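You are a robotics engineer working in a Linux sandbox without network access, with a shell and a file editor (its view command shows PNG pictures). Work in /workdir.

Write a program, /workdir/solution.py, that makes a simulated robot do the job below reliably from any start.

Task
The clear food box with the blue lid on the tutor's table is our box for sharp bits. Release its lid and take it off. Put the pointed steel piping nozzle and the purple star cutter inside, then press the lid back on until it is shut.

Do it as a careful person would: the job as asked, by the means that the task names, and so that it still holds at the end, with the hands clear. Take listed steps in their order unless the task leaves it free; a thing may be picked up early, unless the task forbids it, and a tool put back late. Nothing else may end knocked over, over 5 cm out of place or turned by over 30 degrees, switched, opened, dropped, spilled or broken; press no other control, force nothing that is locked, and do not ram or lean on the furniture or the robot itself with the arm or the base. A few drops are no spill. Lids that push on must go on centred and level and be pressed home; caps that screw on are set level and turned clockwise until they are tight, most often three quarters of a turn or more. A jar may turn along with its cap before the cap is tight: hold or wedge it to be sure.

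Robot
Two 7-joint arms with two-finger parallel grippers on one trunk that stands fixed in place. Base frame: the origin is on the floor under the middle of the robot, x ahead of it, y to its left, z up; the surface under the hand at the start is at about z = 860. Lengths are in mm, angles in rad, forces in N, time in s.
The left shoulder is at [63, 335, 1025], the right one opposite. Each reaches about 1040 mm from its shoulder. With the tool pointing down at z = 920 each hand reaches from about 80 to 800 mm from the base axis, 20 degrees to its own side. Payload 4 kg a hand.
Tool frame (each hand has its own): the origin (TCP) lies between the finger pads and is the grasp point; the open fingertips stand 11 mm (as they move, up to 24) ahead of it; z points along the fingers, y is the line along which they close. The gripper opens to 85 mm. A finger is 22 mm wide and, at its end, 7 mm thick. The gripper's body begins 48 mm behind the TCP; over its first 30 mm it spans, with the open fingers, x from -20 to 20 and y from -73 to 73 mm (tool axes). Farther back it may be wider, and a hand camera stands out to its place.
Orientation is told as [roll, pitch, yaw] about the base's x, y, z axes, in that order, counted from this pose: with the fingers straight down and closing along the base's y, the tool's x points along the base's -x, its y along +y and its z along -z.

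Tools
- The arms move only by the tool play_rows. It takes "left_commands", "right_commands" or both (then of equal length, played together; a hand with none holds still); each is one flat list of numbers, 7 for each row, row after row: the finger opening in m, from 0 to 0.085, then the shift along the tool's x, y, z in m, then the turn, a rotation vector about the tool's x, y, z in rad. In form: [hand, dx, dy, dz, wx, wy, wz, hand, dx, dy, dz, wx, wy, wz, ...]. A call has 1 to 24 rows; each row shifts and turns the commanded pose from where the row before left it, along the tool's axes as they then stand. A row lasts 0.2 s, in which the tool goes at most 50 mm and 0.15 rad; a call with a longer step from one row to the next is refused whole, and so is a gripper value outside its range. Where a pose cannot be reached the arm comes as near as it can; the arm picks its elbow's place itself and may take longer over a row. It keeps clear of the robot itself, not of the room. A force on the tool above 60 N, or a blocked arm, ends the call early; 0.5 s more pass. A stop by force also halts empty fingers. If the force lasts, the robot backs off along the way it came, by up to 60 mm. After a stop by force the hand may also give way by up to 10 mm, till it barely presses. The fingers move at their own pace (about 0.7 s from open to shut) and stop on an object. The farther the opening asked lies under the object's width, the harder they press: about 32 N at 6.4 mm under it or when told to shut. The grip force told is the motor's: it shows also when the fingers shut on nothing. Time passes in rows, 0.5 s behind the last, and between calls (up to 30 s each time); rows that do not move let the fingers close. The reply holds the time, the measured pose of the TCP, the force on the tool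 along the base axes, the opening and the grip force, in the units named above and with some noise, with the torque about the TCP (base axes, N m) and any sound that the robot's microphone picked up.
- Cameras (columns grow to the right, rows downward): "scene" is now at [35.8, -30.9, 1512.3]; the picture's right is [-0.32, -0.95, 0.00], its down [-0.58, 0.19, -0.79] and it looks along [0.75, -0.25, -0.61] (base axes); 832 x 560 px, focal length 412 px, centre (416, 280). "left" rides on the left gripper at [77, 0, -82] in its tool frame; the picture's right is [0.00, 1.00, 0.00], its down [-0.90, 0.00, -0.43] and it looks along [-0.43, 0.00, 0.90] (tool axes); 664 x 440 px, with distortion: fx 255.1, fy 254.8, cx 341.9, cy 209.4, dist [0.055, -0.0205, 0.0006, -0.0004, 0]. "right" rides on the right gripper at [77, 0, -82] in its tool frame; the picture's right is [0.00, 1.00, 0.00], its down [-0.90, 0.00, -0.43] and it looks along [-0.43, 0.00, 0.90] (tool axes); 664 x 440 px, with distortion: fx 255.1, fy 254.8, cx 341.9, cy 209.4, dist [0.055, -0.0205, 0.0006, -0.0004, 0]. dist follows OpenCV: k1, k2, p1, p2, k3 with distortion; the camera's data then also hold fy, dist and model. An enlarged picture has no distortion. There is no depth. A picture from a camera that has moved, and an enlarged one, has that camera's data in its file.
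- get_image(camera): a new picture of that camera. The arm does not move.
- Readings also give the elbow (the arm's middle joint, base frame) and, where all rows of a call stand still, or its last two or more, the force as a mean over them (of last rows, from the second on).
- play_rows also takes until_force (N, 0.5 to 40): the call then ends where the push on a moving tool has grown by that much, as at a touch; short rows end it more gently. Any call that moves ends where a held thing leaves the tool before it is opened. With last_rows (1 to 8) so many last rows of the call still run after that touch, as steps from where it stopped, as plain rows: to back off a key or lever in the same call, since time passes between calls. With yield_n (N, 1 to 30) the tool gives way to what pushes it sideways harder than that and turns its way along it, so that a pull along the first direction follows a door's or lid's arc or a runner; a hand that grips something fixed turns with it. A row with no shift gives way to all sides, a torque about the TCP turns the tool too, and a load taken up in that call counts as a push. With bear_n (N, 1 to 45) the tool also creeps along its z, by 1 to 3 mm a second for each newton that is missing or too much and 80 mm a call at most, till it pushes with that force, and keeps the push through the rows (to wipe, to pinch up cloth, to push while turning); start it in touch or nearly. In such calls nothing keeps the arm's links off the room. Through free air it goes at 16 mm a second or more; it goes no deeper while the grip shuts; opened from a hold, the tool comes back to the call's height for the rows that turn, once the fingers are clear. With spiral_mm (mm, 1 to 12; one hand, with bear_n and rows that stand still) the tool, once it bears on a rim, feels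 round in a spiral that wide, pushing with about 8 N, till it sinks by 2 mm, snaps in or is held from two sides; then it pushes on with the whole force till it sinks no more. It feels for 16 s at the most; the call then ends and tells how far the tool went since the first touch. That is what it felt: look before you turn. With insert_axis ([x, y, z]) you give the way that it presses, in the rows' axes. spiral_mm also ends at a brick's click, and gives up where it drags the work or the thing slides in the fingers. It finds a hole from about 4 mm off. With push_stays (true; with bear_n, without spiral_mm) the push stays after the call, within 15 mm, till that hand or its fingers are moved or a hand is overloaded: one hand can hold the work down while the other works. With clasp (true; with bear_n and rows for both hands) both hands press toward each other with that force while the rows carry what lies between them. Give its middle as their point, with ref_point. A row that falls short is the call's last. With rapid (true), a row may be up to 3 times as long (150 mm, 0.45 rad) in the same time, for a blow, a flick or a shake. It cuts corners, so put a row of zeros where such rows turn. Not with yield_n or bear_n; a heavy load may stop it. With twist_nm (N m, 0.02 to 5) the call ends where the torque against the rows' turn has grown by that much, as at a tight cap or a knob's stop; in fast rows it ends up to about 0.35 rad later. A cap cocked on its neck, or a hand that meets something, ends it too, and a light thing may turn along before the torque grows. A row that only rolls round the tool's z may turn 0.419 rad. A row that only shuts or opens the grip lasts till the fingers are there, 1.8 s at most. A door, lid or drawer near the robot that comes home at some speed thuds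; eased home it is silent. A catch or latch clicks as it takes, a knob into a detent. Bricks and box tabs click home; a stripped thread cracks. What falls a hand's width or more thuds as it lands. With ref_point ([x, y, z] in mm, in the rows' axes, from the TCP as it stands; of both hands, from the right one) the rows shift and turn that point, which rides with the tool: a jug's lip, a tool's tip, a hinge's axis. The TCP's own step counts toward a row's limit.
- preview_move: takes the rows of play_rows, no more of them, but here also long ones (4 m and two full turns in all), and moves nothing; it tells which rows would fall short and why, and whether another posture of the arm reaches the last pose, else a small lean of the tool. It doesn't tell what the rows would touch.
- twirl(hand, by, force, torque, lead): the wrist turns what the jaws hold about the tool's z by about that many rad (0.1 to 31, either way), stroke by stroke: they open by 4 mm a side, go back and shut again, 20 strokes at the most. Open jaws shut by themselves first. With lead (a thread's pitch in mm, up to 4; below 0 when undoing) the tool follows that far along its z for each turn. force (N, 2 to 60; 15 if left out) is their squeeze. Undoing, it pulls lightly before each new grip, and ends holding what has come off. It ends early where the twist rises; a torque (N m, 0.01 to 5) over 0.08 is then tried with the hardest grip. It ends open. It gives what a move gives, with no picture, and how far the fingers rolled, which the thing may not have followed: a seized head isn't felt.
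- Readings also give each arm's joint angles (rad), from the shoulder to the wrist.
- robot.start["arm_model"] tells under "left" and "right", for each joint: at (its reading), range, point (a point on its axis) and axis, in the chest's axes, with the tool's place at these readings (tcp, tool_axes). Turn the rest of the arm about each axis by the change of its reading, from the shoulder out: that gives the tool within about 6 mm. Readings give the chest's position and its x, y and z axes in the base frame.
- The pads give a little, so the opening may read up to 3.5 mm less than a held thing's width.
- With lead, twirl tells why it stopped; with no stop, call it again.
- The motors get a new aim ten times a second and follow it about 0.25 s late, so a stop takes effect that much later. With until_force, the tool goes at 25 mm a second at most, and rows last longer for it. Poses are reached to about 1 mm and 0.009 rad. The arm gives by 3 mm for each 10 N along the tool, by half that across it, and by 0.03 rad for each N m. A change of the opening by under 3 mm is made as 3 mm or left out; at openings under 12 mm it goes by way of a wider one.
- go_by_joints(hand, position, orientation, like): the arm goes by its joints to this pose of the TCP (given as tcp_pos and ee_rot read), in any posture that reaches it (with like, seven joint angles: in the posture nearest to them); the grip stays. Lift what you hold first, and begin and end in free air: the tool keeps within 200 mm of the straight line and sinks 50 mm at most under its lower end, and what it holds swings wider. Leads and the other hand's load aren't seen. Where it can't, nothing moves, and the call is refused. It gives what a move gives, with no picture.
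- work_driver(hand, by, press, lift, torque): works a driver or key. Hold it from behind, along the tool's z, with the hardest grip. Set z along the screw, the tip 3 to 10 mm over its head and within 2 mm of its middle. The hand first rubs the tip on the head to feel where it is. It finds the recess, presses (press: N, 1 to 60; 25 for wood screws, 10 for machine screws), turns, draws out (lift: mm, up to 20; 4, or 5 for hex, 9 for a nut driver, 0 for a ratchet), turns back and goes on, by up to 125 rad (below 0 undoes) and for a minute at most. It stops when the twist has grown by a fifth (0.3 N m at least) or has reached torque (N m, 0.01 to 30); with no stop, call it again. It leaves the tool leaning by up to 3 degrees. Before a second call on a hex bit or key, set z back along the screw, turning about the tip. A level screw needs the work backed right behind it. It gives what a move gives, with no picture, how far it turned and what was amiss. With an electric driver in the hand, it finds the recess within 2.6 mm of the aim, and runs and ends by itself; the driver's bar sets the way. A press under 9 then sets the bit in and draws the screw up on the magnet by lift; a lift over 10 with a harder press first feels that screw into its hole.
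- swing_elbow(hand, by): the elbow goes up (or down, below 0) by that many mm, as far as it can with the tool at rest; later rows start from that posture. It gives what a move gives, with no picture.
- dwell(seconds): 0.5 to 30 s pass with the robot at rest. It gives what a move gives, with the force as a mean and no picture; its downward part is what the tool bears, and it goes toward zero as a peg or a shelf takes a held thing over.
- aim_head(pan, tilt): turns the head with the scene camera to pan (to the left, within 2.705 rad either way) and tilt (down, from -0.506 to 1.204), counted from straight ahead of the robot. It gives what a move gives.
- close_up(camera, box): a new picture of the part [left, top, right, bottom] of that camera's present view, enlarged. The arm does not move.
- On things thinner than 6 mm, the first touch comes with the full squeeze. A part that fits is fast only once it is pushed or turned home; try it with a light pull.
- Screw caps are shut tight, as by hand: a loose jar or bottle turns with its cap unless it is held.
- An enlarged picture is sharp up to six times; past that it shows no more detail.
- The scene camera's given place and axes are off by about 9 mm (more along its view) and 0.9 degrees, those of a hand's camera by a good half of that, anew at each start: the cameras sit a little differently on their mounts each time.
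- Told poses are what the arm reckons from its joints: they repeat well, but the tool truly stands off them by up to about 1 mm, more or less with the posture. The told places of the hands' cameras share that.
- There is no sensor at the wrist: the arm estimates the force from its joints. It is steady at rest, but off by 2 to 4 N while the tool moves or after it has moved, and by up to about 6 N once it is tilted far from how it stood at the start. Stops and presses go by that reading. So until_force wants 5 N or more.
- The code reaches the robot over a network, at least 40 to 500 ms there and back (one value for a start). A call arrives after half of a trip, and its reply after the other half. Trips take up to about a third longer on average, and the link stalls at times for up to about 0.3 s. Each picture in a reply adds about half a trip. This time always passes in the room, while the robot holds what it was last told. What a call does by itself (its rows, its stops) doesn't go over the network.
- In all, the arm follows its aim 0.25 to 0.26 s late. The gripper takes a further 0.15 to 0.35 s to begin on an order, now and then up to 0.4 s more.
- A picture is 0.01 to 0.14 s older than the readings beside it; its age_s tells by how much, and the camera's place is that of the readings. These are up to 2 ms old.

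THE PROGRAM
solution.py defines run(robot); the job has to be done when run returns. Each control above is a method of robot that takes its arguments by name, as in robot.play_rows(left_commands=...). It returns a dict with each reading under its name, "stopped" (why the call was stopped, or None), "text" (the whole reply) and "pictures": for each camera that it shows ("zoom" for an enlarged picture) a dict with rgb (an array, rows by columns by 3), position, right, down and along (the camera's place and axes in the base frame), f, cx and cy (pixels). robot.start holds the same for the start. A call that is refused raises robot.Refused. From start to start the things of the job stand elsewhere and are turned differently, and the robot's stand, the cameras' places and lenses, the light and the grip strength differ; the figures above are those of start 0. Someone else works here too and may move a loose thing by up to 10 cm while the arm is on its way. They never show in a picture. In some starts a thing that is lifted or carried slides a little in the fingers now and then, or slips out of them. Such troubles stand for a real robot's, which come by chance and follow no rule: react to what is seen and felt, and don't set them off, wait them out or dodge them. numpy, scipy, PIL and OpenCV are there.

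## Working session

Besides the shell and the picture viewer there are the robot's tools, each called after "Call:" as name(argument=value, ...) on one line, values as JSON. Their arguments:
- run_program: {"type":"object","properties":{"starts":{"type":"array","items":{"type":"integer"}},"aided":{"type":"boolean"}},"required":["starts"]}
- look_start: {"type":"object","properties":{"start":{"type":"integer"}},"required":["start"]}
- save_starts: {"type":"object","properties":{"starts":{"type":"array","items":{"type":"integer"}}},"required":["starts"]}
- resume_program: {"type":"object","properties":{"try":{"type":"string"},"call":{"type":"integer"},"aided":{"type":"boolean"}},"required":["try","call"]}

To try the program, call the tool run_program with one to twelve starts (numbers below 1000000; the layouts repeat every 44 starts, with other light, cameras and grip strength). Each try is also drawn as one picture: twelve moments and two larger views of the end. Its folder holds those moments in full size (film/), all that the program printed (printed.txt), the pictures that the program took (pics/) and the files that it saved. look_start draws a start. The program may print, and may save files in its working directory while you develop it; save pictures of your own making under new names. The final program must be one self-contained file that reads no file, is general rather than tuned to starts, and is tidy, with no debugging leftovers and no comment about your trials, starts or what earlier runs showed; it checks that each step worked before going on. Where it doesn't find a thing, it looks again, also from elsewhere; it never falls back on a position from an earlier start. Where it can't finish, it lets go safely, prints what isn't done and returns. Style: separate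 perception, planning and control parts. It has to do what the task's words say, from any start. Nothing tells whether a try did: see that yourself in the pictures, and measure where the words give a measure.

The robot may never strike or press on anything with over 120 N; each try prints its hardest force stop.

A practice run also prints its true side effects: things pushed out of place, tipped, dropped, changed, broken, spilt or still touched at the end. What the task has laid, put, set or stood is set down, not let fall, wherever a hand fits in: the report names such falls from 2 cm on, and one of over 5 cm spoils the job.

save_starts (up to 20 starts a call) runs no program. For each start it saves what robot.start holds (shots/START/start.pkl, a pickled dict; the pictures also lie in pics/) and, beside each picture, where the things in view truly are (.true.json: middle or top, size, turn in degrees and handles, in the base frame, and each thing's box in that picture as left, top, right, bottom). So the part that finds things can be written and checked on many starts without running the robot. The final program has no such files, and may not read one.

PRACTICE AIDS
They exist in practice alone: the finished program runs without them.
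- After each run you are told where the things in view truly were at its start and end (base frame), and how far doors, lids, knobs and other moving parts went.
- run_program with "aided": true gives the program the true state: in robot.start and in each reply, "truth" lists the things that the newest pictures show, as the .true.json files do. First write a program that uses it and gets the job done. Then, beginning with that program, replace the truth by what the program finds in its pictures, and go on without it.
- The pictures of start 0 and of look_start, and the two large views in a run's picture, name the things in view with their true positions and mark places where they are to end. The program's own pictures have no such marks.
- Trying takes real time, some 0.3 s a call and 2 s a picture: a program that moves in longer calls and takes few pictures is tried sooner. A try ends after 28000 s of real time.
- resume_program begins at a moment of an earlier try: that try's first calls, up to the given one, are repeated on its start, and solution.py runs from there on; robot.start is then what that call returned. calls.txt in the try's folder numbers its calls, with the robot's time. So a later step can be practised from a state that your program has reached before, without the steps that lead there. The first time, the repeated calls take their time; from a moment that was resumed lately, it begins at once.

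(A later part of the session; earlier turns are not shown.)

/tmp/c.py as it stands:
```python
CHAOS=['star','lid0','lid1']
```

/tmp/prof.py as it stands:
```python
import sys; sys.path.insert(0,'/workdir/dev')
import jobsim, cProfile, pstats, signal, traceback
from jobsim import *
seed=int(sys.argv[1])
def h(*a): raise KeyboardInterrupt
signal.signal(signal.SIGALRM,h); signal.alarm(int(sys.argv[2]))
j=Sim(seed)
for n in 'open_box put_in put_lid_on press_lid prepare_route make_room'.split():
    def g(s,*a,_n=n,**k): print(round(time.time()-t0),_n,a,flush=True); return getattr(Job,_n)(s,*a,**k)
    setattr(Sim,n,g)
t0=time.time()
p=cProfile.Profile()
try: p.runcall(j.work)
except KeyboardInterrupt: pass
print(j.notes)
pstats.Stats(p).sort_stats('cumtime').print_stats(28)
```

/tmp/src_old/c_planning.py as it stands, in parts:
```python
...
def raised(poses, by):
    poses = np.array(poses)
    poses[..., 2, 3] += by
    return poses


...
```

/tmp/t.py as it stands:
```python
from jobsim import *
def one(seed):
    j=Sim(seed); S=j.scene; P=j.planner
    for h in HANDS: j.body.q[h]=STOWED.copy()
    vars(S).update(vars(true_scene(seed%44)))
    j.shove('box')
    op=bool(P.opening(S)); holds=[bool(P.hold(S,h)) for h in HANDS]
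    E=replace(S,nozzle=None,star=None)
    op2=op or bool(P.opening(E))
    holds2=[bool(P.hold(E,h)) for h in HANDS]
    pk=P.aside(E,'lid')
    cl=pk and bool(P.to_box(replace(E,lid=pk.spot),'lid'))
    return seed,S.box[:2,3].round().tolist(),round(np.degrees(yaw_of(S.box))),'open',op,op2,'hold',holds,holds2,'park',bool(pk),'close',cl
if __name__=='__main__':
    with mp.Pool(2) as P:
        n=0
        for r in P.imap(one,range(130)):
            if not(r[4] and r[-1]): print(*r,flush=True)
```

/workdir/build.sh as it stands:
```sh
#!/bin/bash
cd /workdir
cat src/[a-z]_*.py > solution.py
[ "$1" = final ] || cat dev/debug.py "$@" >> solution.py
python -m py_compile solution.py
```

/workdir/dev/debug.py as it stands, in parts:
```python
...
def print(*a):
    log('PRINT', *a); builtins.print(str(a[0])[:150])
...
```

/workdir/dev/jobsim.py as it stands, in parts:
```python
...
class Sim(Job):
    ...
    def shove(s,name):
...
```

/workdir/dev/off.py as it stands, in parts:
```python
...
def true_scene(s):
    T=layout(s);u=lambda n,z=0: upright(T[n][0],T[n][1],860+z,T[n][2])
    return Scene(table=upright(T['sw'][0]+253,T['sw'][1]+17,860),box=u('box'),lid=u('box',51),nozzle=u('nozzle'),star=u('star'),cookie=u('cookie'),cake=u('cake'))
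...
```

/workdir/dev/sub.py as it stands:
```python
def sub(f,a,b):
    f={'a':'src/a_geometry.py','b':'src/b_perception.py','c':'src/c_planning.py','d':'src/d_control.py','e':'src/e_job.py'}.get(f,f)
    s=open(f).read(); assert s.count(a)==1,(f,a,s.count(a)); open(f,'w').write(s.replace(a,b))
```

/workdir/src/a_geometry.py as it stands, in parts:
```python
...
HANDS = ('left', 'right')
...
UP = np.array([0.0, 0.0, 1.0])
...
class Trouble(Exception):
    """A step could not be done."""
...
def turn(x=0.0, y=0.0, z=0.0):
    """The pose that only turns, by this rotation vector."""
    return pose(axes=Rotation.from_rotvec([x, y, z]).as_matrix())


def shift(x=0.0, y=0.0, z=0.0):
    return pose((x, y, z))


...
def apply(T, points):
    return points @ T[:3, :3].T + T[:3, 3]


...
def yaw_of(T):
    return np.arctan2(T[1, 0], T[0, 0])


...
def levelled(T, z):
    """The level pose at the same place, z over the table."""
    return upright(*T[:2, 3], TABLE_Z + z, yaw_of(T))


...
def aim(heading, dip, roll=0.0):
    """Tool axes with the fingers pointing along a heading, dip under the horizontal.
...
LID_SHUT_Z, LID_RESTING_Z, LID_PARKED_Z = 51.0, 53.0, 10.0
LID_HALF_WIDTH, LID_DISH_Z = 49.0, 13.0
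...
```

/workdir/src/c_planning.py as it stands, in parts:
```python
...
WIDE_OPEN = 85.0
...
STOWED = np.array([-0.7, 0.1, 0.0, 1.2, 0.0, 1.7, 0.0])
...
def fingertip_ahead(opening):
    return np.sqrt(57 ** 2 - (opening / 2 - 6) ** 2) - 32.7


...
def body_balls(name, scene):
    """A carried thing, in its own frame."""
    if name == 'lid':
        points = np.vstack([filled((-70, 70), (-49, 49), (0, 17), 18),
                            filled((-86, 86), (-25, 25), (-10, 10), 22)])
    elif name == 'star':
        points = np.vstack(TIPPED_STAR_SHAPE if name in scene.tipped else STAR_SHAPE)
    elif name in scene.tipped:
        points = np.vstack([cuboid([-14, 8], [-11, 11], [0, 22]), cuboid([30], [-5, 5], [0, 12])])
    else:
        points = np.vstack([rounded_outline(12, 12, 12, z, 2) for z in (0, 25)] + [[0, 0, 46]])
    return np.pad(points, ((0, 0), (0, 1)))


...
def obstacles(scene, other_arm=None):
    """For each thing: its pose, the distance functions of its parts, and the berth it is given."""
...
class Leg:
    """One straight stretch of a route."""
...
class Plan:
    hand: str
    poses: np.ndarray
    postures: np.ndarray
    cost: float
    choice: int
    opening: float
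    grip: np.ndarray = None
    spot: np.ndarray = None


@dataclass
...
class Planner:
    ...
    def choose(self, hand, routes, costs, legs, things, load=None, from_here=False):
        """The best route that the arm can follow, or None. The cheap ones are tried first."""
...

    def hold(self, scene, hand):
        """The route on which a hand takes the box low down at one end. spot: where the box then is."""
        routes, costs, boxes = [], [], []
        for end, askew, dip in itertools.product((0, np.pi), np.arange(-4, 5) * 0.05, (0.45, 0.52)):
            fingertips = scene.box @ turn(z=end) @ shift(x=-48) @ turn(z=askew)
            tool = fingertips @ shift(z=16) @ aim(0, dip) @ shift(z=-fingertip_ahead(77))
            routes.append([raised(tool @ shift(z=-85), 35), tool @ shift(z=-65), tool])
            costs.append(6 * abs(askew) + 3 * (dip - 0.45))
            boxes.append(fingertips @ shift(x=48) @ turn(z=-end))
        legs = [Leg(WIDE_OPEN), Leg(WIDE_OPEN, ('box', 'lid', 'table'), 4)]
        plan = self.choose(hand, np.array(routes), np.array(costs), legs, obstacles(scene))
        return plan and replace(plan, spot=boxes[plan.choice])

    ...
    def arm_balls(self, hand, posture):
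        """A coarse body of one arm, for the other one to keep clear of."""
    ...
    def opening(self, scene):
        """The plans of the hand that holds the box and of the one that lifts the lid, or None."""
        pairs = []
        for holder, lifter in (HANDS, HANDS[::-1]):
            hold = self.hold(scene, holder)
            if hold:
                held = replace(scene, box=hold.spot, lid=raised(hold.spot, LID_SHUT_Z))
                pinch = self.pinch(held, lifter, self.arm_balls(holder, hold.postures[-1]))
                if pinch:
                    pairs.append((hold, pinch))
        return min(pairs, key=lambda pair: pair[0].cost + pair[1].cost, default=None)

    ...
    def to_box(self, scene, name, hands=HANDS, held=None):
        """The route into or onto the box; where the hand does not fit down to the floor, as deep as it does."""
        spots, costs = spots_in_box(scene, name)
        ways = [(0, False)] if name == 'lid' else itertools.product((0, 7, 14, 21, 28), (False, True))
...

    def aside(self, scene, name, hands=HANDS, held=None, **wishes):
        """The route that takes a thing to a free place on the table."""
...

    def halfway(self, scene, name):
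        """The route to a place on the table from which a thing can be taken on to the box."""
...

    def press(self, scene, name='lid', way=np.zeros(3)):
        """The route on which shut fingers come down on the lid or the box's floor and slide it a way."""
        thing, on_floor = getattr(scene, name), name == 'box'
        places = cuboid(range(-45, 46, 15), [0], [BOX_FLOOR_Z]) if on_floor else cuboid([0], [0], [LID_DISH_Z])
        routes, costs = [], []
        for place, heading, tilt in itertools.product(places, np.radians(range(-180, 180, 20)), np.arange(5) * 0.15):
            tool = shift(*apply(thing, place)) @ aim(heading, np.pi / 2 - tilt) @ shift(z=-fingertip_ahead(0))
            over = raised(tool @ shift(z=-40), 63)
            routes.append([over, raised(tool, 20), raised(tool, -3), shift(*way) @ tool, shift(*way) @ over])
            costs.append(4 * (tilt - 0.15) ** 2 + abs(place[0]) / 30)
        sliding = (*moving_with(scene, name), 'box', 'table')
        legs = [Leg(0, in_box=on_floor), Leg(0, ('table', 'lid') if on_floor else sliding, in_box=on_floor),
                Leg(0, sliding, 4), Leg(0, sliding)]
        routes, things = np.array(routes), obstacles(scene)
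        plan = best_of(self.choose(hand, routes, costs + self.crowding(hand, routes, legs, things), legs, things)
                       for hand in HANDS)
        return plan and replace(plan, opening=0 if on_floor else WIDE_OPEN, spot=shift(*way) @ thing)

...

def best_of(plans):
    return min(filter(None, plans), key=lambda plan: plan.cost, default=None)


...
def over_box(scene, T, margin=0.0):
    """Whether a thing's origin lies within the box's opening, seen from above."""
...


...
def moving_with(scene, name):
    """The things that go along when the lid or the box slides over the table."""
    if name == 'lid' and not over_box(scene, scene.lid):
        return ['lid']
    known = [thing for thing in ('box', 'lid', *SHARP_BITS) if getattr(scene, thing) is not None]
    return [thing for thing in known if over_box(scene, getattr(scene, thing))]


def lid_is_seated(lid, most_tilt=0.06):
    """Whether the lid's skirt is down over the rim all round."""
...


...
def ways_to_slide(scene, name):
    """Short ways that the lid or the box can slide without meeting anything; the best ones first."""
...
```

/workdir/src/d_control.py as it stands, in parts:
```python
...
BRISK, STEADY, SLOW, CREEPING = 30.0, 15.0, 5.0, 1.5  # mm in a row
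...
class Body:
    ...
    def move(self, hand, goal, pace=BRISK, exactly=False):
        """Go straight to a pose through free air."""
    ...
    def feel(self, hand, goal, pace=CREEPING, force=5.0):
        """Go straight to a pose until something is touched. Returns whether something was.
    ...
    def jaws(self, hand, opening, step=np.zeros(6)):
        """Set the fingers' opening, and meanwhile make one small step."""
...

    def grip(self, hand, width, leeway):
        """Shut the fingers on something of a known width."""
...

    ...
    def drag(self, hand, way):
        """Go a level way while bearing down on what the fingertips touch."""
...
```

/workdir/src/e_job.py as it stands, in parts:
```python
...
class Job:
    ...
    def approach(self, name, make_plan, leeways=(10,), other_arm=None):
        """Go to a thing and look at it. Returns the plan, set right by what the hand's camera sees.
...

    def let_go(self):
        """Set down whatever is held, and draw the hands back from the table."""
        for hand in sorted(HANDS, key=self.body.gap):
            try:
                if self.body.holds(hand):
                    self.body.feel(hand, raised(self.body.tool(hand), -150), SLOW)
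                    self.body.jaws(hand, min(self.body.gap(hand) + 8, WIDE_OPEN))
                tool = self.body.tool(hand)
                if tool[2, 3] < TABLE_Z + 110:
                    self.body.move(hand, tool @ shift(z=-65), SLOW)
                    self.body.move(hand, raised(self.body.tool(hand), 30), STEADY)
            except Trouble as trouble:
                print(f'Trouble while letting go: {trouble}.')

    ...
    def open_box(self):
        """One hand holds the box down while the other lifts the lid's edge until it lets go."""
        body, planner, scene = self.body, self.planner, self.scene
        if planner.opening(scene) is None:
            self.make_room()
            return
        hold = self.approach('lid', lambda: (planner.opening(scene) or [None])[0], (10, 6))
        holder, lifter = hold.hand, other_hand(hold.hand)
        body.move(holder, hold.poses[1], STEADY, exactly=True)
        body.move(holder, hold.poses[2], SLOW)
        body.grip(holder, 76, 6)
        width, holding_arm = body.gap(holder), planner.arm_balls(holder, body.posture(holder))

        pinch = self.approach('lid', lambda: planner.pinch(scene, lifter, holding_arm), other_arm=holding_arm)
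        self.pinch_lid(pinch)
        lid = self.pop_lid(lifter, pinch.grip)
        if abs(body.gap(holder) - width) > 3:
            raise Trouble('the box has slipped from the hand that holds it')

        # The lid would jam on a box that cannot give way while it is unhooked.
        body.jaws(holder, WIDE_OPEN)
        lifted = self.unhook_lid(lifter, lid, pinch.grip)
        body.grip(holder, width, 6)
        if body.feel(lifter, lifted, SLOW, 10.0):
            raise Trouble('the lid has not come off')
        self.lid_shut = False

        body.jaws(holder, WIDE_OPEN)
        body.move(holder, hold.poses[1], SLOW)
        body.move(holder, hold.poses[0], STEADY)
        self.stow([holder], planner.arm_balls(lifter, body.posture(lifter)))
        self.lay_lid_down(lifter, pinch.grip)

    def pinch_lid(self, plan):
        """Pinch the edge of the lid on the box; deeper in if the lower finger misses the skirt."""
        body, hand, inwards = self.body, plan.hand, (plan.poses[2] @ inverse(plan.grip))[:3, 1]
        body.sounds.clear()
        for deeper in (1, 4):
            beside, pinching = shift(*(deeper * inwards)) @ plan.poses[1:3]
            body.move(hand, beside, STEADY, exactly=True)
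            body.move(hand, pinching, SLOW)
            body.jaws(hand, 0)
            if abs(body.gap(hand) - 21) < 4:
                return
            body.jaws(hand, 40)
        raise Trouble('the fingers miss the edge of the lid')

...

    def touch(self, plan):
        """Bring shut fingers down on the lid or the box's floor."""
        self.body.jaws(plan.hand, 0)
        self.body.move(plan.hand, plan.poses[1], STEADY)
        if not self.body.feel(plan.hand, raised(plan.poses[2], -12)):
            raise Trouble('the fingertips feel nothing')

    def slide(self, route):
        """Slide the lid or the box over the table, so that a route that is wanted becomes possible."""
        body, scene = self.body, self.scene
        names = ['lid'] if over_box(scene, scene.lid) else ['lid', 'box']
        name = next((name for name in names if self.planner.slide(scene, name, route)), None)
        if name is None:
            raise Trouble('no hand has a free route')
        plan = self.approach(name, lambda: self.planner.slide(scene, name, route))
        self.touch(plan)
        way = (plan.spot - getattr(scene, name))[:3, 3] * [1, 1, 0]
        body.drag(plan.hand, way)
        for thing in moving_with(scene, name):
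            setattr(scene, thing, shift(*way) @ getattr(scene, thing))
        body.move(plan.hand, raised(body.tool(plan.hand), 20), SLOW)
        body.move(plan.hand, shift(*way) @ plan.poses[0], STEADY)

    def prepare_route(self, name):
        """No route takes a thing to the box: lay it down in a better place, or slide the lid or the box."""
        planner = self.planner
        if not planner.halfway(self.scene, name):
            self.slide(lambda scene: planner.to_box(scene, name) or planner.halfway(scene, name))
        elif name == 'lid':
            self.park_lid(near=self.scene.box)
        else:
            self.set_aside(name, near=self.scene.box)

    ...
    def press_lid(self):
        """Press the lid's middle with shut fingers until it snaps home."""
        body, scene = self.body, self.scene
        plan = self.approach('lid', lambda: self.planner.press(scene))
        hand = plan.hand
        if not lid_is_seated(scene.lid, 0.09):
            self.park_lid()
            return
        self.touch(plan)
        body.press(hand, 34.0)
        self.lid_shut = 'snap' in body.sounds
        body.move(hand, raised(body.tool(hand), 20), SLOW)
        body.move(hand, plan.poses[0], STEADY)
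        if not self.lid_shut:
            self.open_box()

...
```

```bash
cd /workdir && cat > /tmp/t2.py <<'E'
from jobsim import *
f=lambda T:'(%.0f %.0f %.0f y%.0f)'%(*T[:3,3],np.degrees(yaw_of(T)))
for seed in (2,3,6,16,18):
    j=Sim(seed); S=j.scene; P=j.planner
    for h in HANDS: j.body.q[h]=STOWED.copy()
    vars(S).update(vars(true_scene(seed%44)))
    j.shove('box')
    E=replace(S,nozzle=None,star=None)
    pk=P.aside(E,'lid')
    print(seed,f(S.table),f(S.box),pk.hand,f(pk.spot),f(S.cookie),pk.cost)
    E2=replace(E,lid=pk.spot)
    print(bool(P.to_box(E2,'lid')), bool(P.aside(E2,'lid')), over_box(E2,pk.spot,60), bool(P.halfway(E2,'lid')))
E
time ./py /tmp/t2.py; diff <(grep -n -A12 "def spots_on_table" src_bak_039/c_planning.py) <(grep -n -A12 "def spots_on_table" src/c_planning.py) | head -40; grep -n -B2 -A25 "def park_lid" src_bak_039/e_job.py
```

```text
2 (575 100 860 y0) (702 58 860 y90) right (540 -145 870 y30) (460 -42 860 y90) 4.123572779687365
False True False True
3 (525 100 860 y0) (656 -227 860 y90) left (455 -180 870 y150) (410 -302 860 y90) 3.847069020233055
False True False False
6 (525 50 860 y0) (660 -12 860 y90) right (455 -300 870 y150) (410 -122 860 y90) 4.025212990164179
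False True False True
16 (525 50 860 y0) (767 76 860 y90) right (560 50 870 y30) (565 -170 860 y90) 3.7954134116789175
False True False False
18 (525 0 860 y0) (654 -142 860 y90) right (455 -35 870 y30) (471 -220 860 y90) 3.5809313032657935
False True False False
1,13c1,13
< 578:def spots_on_table(scene, name, near=None, keep_free=None):
< 579-    """Free places for a thing; the nearer, and the more room they leave around others, the better."""
< 580-    thing = getattr(scene, name)
< 581-    reach, z = (75, LID_PARKED_Z) if name == 'lid' else (28, 0.0)
< 582-    yaws = yaw_of(thing) + np.arange(-3, 4) * 0.35 if name == 'lid' else np.radians(np.arange(0, 360, 45))
< 583-    places = apply(scene.table, plane_grid(TABLE_HALF - reach - 30, 35.0).reshape(-1, 3))
< 584-    others = obstacles(replace(scene, **{name: None}))
< 585-    rooms = {other: clearances([others[other]], places[:, None] + 10 * UP, reach)[0]
< 586-             for other in others if other not in ('table', 'walls')}
< 587-    costs = np.linalg.norm(places - (thing if near is None else near)[:3, 3], axis=1) / 200
< 588-    for other, room in rooms.items():
< 589-        wanted = {'star': 70, 'nozzle': 70, 'box': 45 if name == 'lid' else 80, 'cake': 60}.get(other, 15)
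< 590-        costs += np.where(room < 5, np.inf, 4 * np.maximum(1 - room / wanted, 0))
---
> 622:def spots_on_table(scene, name, near=None, keep_free=None):
> 623-    """Free places for a thing; the nearer, and the more room they leave around others, the better."""
> 624-    thing = getattr(scene, name)
> 625-    reach, z = (75, LID_PARKED_Z) if name == 'lid' else (28, 0.0)
> 626-    yaws = yaw_of(thing) + np.arange(-3, 4) * 0.35 if name == 'lid' else np.radians(np.arange(0, 360, 45))
> 627-    places = apply(scene.table, plane_grid(TABLE_HALF - reach - 30, 35.0).reshape(-1, 3))
> 628-    others = obstacles(replace(scene, **{name: None}))
> 629-    rooms = {other: clearances([others[other]], places[:, None] + 10 * UP, reach)[0]
> 630-             for other in others if other not in ('table', 'walls')}
> 631-    costs = np.linalg.norm(places - (thing if near is None else near)[:3, 3], axis=1) / 200
> 632-    for other, room in rooms.items():
> 633-        wanted = {'star': 70, 'nozzle': 70, 'box': 45 if name == 'lid' else 80, 'cake': 60}.get(other, 15)
> 634-        costs += np.where(room < 5, np.inf, 4 * np.maximum(1 - room / wanted, 0))
361-        return plan
362-
363:    def park_lid(self):
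364-        plan = self.take_lid(lambda: self.planner.aside(self.scene, 'lid'))
365-        self.lay_lid_down(plan.hand, plan.grip)
366-
367-    def lid_route(self, hand, held, to_box=False):
368-        """The route to the table or the box for the lid as it sits in the fingers, or None."""
369-        self.scene.lid = self.body.tool(hand) @ inverse(held)
370-        spots = (spots_in_box if to_box else spots_on_table)(self.scene, 'lid')
371-        return self.planner.transfer(self.scene, 'lid', *spots, to_box, [hand], held)
372-
373-    def lay_lid_down(self, hand, grip):
374-        """Set the lid down level; if it hangs too far for that, with its far edge first."""
375-        body, plan = self.body, self.lid_route(hand, self.lid_in_hand(hand, grip))
376-        if plan is None:
377-            body.move(hand, raised(body.tool(hand), 30), STEADY)
378-            plan = self.lid_route(hand, grip)
379-            if plan is None:
380-                raise Trouble('there is no free route for the lid')
381-            plan.poses[3:5] = raised(plan.poses[3:5], 30)
382-        self.carry(plan)
383-        if not body.feel(hand, raised(plan.poses[5], 12), SLOW, 8.0):
384-            body.feel(hand, raised(plan.poses[5], -1))
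385-        body.jaws(hand, LID_JAWS, step_of(lid_jaws_shift(body.tool(hand))))
386-        self.leave_lid(hand, plan.spot)
387-
388-    def leave_lid(self, hand, spot):
real	0m24.702s
user	0m24.051s
sys	0m0.441s
```

```bash
cd /workdir && cat > /tmp/e.py <<'E'
from sub import sub
sub('c','''    def hold(self, scene, hand):
        """The route on which a hand takes the box low down at one end. spot: where the box then is."""
''','''    def hold(self, scene, hand, way=np.zeros(3)):
        """The route on which a hand takes the box low down at one end and slides it a way.

        The plan's spot is where the box stands once the fingers have shut on it.
        """
''')
sub('c','''            routes.append([raised(tool @ shift(z=-85), 35), tool @ shift(z=-65), tool])
            costs.append(6 * abs(askew) + 3 * (dip - 0.45))
            boxes.append(fingertips @ shift(x=48) @ turn(z=-end))
        legs = [Leg(WIDE_OPEN), Leg(WIDE_OPEN, ('box', 'lid', 'table'), 4)]
''','''            onto = np.array([raised(tool @ shift(z=-85), 35), tool @ shift(z=-65), tool])
            routes.append([*onto, *(shift(*way) @ onto[::-1])])
            costs.append(6 * abs(askew) + 3 * (dip - 0.45))
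            boxes.append(fingertips @ shift(x=48) @ turn(z=-end))
        close = ('table', *moving_with(scene, 'box'))
        legs = [Leg(WIDE_OPEN)] + [Leg(WIDE_OPEN, close, 4)] * 4
''')
sub('c',"self.arm_balls(holder, hold.postures[-1])","self.arm_balls(holder, hold.postures[2])")
s=open('/workdir/src/c_planning.py').read()
a=s.index("    def press(self, scene"); b=s.index("def best_of(")
s=s[:a]+'''    def press(self, scene, way=np.zeros(3)):
        """The route on which shut fingers come down on the lid's middle and slide it a way."""
        routes, costs = [], []
        for heading, tilt in itertools.product(np.radians(range(-180, 180, 20)), np.arange(5) * 0.15):
            middle = shift(*apply(scene.lid, LID_DISH_Z * UP))
            tool = middle @ aim(heading, np.pi / 2 - tilt) @ shift(z=-fingertip_ahead(0))
            over = raised(tool @ shift(z=-40), 63)
            routes.append([over, raised(tool, 20), raised(tool, -3), shift(*way) @ tool, shift(*way) @ over])
            costs.append(4 * (tilt - 0.15) ** 2)
        legs = [Leg(0)] + [Leg(0, ('lid', 'box', 'table'), 3)] * 3
        plan = best_of(self.choose(hand, np.array(routes), np.array(costs), legs, obstacles(scene)) for hand in HANDS)
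        return plan and replace(plan, opening=WIDE_OPEN)

    def slide(self, scene, name, route):
        """The route that slides the lid or the box to where a route that is wanted becomes possible."""
        for way in ways_to_slide(scene, name)[:20]:
            after = replace(scene, **{thing: shift(*way) @ getattr(scene, thing) for thing in moving_with(scene, name)})
            if name == 'lid':
                after.lid = levelled(after.lid, LID_PARKED_Z)
            plan = self.press(scene, way) if name == 'lid' else best_of(self.hold(scene, hand, way) for hand in HANDS)
            if plan and route(after):
                return replace(plan, slide=way)
        return None


'''+s[b:]
open('/workdir/src/c_planning.py','w').write(s)
sub('c','''    spot: np.ndarray = None
''','''    spot: np.ndarray = None
    slide: np.ndarray = (0.0, 0.0, 0.0)
''')
sub('c','''    if name == 'lid' and not over_box(scene, scene.lid):
        return ['lid']
''','''    if name == 'lid':
        return ['lid']
''')
sub('c','''    yaws = yaw_of(thing) + np.arange(-3, 4) * 0.35 if name == 'lid' else np.radians(np.arange(0, 360, 45))
''','''    yaws = np.radians(range(-150, -29, 20) if name == 'lid' else range(0, 360, 45))
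''')
sub('e','''        body.move(holder, hold.poses[1], STEADY, exactly=True)
        body.move(holder, hold.poses[2], SLOW)
        body.grip(holder, 76, 6)
''','''        self.hold_box(hold)
''')
sub('e','''        body.jaws(holder, WIDE_OPEN)
        body.move(holder, hold.poses[1], SLOW)
        body.move(holder, hold.poses[0], STEADY)
''','''        body.jaws(holder, WIDE_OPEN)
        self.draw_back(hold)
''')
sub('e','''    def pinch_lid(self, plan):
''','''    def hold_box(self, plan):
        self.body.move(plan.hand, plan.poses[1], STEADY, exactly=True)
        self.body.move(plan.hand, plan.poses[2], SLOW)
        self.body.grip(plan.hand, 76, 6)

    def pinch_lid(self, plan):
''')
sub('e','''    def let_go(self):
''','''    def draw_back(self, plan):
        """Leave a thing the way the hand came to it."""
        for tool, pace in zip(plan.poses[1::-1], (SLOW, STEADY)):
            self.body.move(plan.hand, shift(*plan.slide) @ tool, pace)

    def let_go(self):
''')
s=open('/workdir/src/e_job.py').read()
a=s.index("    def touch(self, plan)"); b=s.index("    def prepare_route(")
s=s[:a]+'''    def touch_lid(self, plan):
        self.body.jaws(plan.hand, 0)
        self.body.move(plan.hand, plan.poses[1], STEADY)
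        if not self.body.feel(plan.hand, raised(plan.poses[2], -12)):
            raise Trouble('the fingertips do not feel the lid')

    def slide(self, route):
        """Slide the lid or the box over the table, so that a route that is wanted becomes possible."""
        body, scene, closed = self.body, self.scene, over_box(self.scene, self.scene.lid)
        name = 'lid' if not closed and self.planner.slide(scene, 'lid', route) else 'box'
        plan = self.approach('lid' if closed else name, lambda: self.planner.slide(scene, name, route))
        if name == 'lid':
            self.touch_lid(plan)
            body.drag(plan.hand, plan.slide)
        else:
            self.hold_box(plan)
            body.move(plan.hand, raised(shift(*plan.slide) @ plan.poses[2], 1), SLOW)
            body.jaws(plan.hand, WIDE_OPEN)
        for thing in moving_with(scene, name):
            setattr(scene, thing, shift(*plan.slide) @ getattr(scene, thing))
        self.draw_back(plan)

'''+s[b:]
open('/workdir/src/e_job.py','w').write(s)
sub('e','''        self.touch(plan)
        body.press(hand, 34.0)
        self.lid_shut = 'snap' in body.sounds
        body.move(hand, raised(body.tool(hand), 20), SLOW)
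        body.move(hand, plan.poses[0], STEADY)
''','''        self.touch_lid(plan)
        body.press(plan.hand, 34.0)
        self.lid_shut = 'snap' in body.sounds
        self.draw_back(plan)
''')
sub('e','''        hand = plan.hand
        if not lid_is_seated(scene.lid, 0.09):''','''        if not lid_is_seated(scene.lid, 0.09):''')
E
./py /tmp/e.py && grep -n "swept(plan.poses" src/e_job.py && ./py /tmp/prof.py 1 100 2>&1 | cut -c1-170 | head -14; time ./py /tmp/t.py
```

```text
358:                hands = np.vstack([swept(plan.poses[None], hand_balls(WIDE_OPEN))[0][0] for plan in plans])
1 open_box ()
3 put_in ('nozzle',)
10 put_in ('star',)
13 put_lid_on ()
13 prepare_route ('lid',)
43 put_lid_on ()
44 press_lid ()
['[box moved [-54.  16.]]', 'slide']
         5140671 function calls (5140606 primitive calls) in 44.824 seconds

   Ordered by: cumulative time
   List reduced from 382 to 28 due to restriction <28>

   ncalls  tottime  percall  cumtime  percall filename:lineno(function)
0 [729.0, -2.0] 90 open False True hold [False, False] [False, True] park True close True
4 [549.0, -206.0] 90 open False True hold [True, True] [True, True] park True close True
5 [718.0, 51.0] 90 open False True hold [False, True] [False, True] park True close True
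11 [597.0, 84.0] 90 open True True hold [False, True] [False, True] park True close False
15 [535.0, -89.0] 90 open False False hold [False, True] [False, True] park False close None
19 [726.0, -180.0] 90 open False True hold [True, True] [True, True] park True close True
21 [553.0, -103.0] 90 open False True hold [True, True] [True, True] park True close True
23 [616.0, -264.0] 90 open False True hold [True, True] [True, True] park True close True
30 [532.0, 27.0] 90 open False False hold [False, True] [False, True] park False close None
34 [548.0, 16.0] 90 open False False hold [False, True] [False, True] park False close None
48 [639.0, -303.0] 90 open False True hold [True, True] [True, True] park True close True
49 [767.0, 50.0] 90 open False True hold [False, True] [False, True] park True close True
52 [733.0, 121.0] 90 open False True hold [False, True] [False, True] park True close True
66 [485.0, 53.0] 90 open False False hold [False, True] [False, True] park False close None
78 [572.0, -11.0] 90 open False False hold [False, True] [False, True] park True close False
79 [678.0, -238.0] 90 open False True hold [True, False] [True, True] park True close True
94 [596.0, 120.0] 90 open False False hold [False, True] [False, True] park True close True
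99 [601.0, 107.0] 90 open True True hold [False, True] [False, True] park True close False
108 [562.0, -44.0] 90 open False False hold [False, True] [False, True] park True close False
112 [628.0, 159.0] 90 open False False hold [False, True] [False, True] park True close True
114 [512.0, 14.0] 90 open False False hold [False, True] [False, True] park False close None
118 [509.0, 15.0] 90 open False False hold [False, True] [False, True] park False close None
122 [601.0, 72.0] 90 open True True hold [False, True] [False, True] park True close False
real	2m43.413s
user	5m18.077s
sys	0m3.898s
```

```bash
cd /workdir && (timeout 3000 ./py dev/jobsim.py 1 60 > /tmp/js1.txt 2>&1 &) ; echo "CHAOS=['nozzle']" > /tmp/c.py; ./build.sh /tmp/c.py dev/chaos.py; ls runs | tail -3
```

```text
042_start114
043_start110
044_start110
```

Call:
run_program(starts=[89,100,103,104], aided=true)

```text
start 89: the simulator could not run this start; take another

start 100: the program ran to its end; ended at 366 s after 214 calls; force stops 0; side effects: none; picture: runs/045_start100/film.png
truly, at the start (base frame, mm): food box middle [630.0, -172.0, 890.0], turned 90.0 degrees; used piping nozzle middle [722.0, -109.0, 881.0], turned -58.0 degrees; star cookie cutter middle [519.0, -235.0, 870.0], turned -143.0 degrees; right tutor socket switch middle [272.0, 77.0, 931.0], turned to -7.0 degrees (shut -7.0, open 7.0); left tutor socket switch middle [272.0, 33.0, 931.0], turned to -7.0 degrees (shut -7.0, open 7.0); plain cookie middle [410.0, -322.0, 864.0], turned 90.0 degrees; lid middle [630.0, -172.0, 919.0], turned 90.0 degrees; two-tier marbled cake middle [525.0, 435.0, 991.0], turned 90.0 degrees
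truly, at the end (base frame, mm): food box middle [625.0, -238.0, 890.0], turned 90.0 degrees; used piping nozzle middle [627.0, -188.0, 885.0], turned 94.0 degrees; star cookie cutter middle [628.0, -252.0, 874.0], turned -141.0 degrees; two-tier marbled cake middle [525.0, 435.0, 991.0], turned 90.0 degrees; plain cookie middle [410.0, -322.0, 864.0], turned 90.0 degrees
truly, parts that move: right tutor socket switch turns from -7 (shut) to 7 (open) degrees: -7 at the start, -7 to -7 on the way, -7 at the end; left tutor socket switch turns from -7 (shut) to 7 (open) degrees: -7 at the start, -7 to -7 on the way, -7 at the end
CHAOS drop
nozzle
Trouble: dropped.
Done: both sharp bits are in the shut box.

start 103: the program ran to its end; ended at 606 s after 286 calls; force stops 0; side effects: none; picture: runs/045_start103/film.png
truly, at the start (base frame, mm): food box middle [630.0, -115.0, 890.0], turned 90.0 degrees; used piping nozzle middle [752.0, 193.0, 881.0], turned 97.0 degrees; star cookie cutter middle [528.0, -417.0, 870.0], turned 120.0 degrees; right tutor socket switch middle [272.0, 77.0, 931.0], turned to -7.0 degrees (shut -7.0, open 7.0); left tutor socket switch middle [272.0, 33.0, 931.0], turned to -7.0 degrees (shut -7.0, open 7.0); plain cookie middle [410.0, -265.0, 864.0], turned 90.0 degrees; lid middle [630.0, -115.0, 919.0], turned 90.0 degrees; two-tier marbled cake middle [525.0, 435.0, 991.0], turned 90.0 degrees
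truly, at the end (base frame, mm): food box middle [640.0, -107.0, 890.0], turned 93.0 degrees; used piping nozzle middle [649.0, -76.0, 871.0], turned 101.0 degrees; star cookie cutter middle [641.0, -125.0, 874.0], turned 111.0 degrees; two-tier marbled cake middle [525.0, 435.0, 991.0], turned 90.0 degrees
truly, parts that move: right tutor socket switch turns from -7 (shut) to 7 (open) degrees: -7 at the start, -7 to -7 on the way, -7 at the end; left tutor socket switch turns from -7 (shut) to 7 (open) degrees: -7 at the start, -7 to -7 on the way, -7 at the end
CHAOS drop
nozzle
Trouble: dropped.
Trouble: no hand has a free route.
Done: both sharp bits are in the shut box.

start 104: the program ran to its end; ended at 389 s after 232 calls; force stops 0; side effects: none; picture: runs/045_start104/film.png
truly, at the start (base frame, mm): food box middle [785.0, -20.0, 890.0], turned 90.0 degrees; used piping nozzle middle [559.0, 144.0, 881.0], turned 26.0 degrees; star cookie cutter middle [689.0, -104.0, 870.0], turned -150.0 degrees; plain cookie middle [565.0, -170.0, 864.0], turned 90.0 degrees; right tutor socket switch middle [272.0, 77.0, 931.0], turned to -7.0 degrees (shut -7.0, open 7.0); left tutor socket switch middle [272.0, 33.0, 931.0], turned to -7.0 degrees (shut -7.0, open 7.0); two-tier marbled cake middle [525.0, 435.0, 991.0], turned 90.0 degrees; lid middle [785.0, -20.0, 919.0], turned 90.0 degrees
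truly, at the end (base frame, mm): food box middle [786.0, -26.0, 890.0], turned 83.0 degrees; used piping nozzle middle [795.0, -49.0, 871.0], turned 104.0 degrees; star cookie cutter middle [790.0, -7.0, 874.0], turned -121.0 degrees; two-tier marbled cake middle [525.0, 435.0, 991.0], turned 90.0 degrees
truly, parts that move: right tutor socket switch turns from -7 (shut) to 7 (open) degrees: -7 at the start, -7 to -7 on the way, -7 at the end; left tutor socket switch turns from -7 (shut) to 7 (open) degrees: -7 at the start, -7 to -7 on the way, -7 at the end
CHAOS drop
nozzle
Trouble: dropped.
Done: both sharp bits are in the shut box.
```

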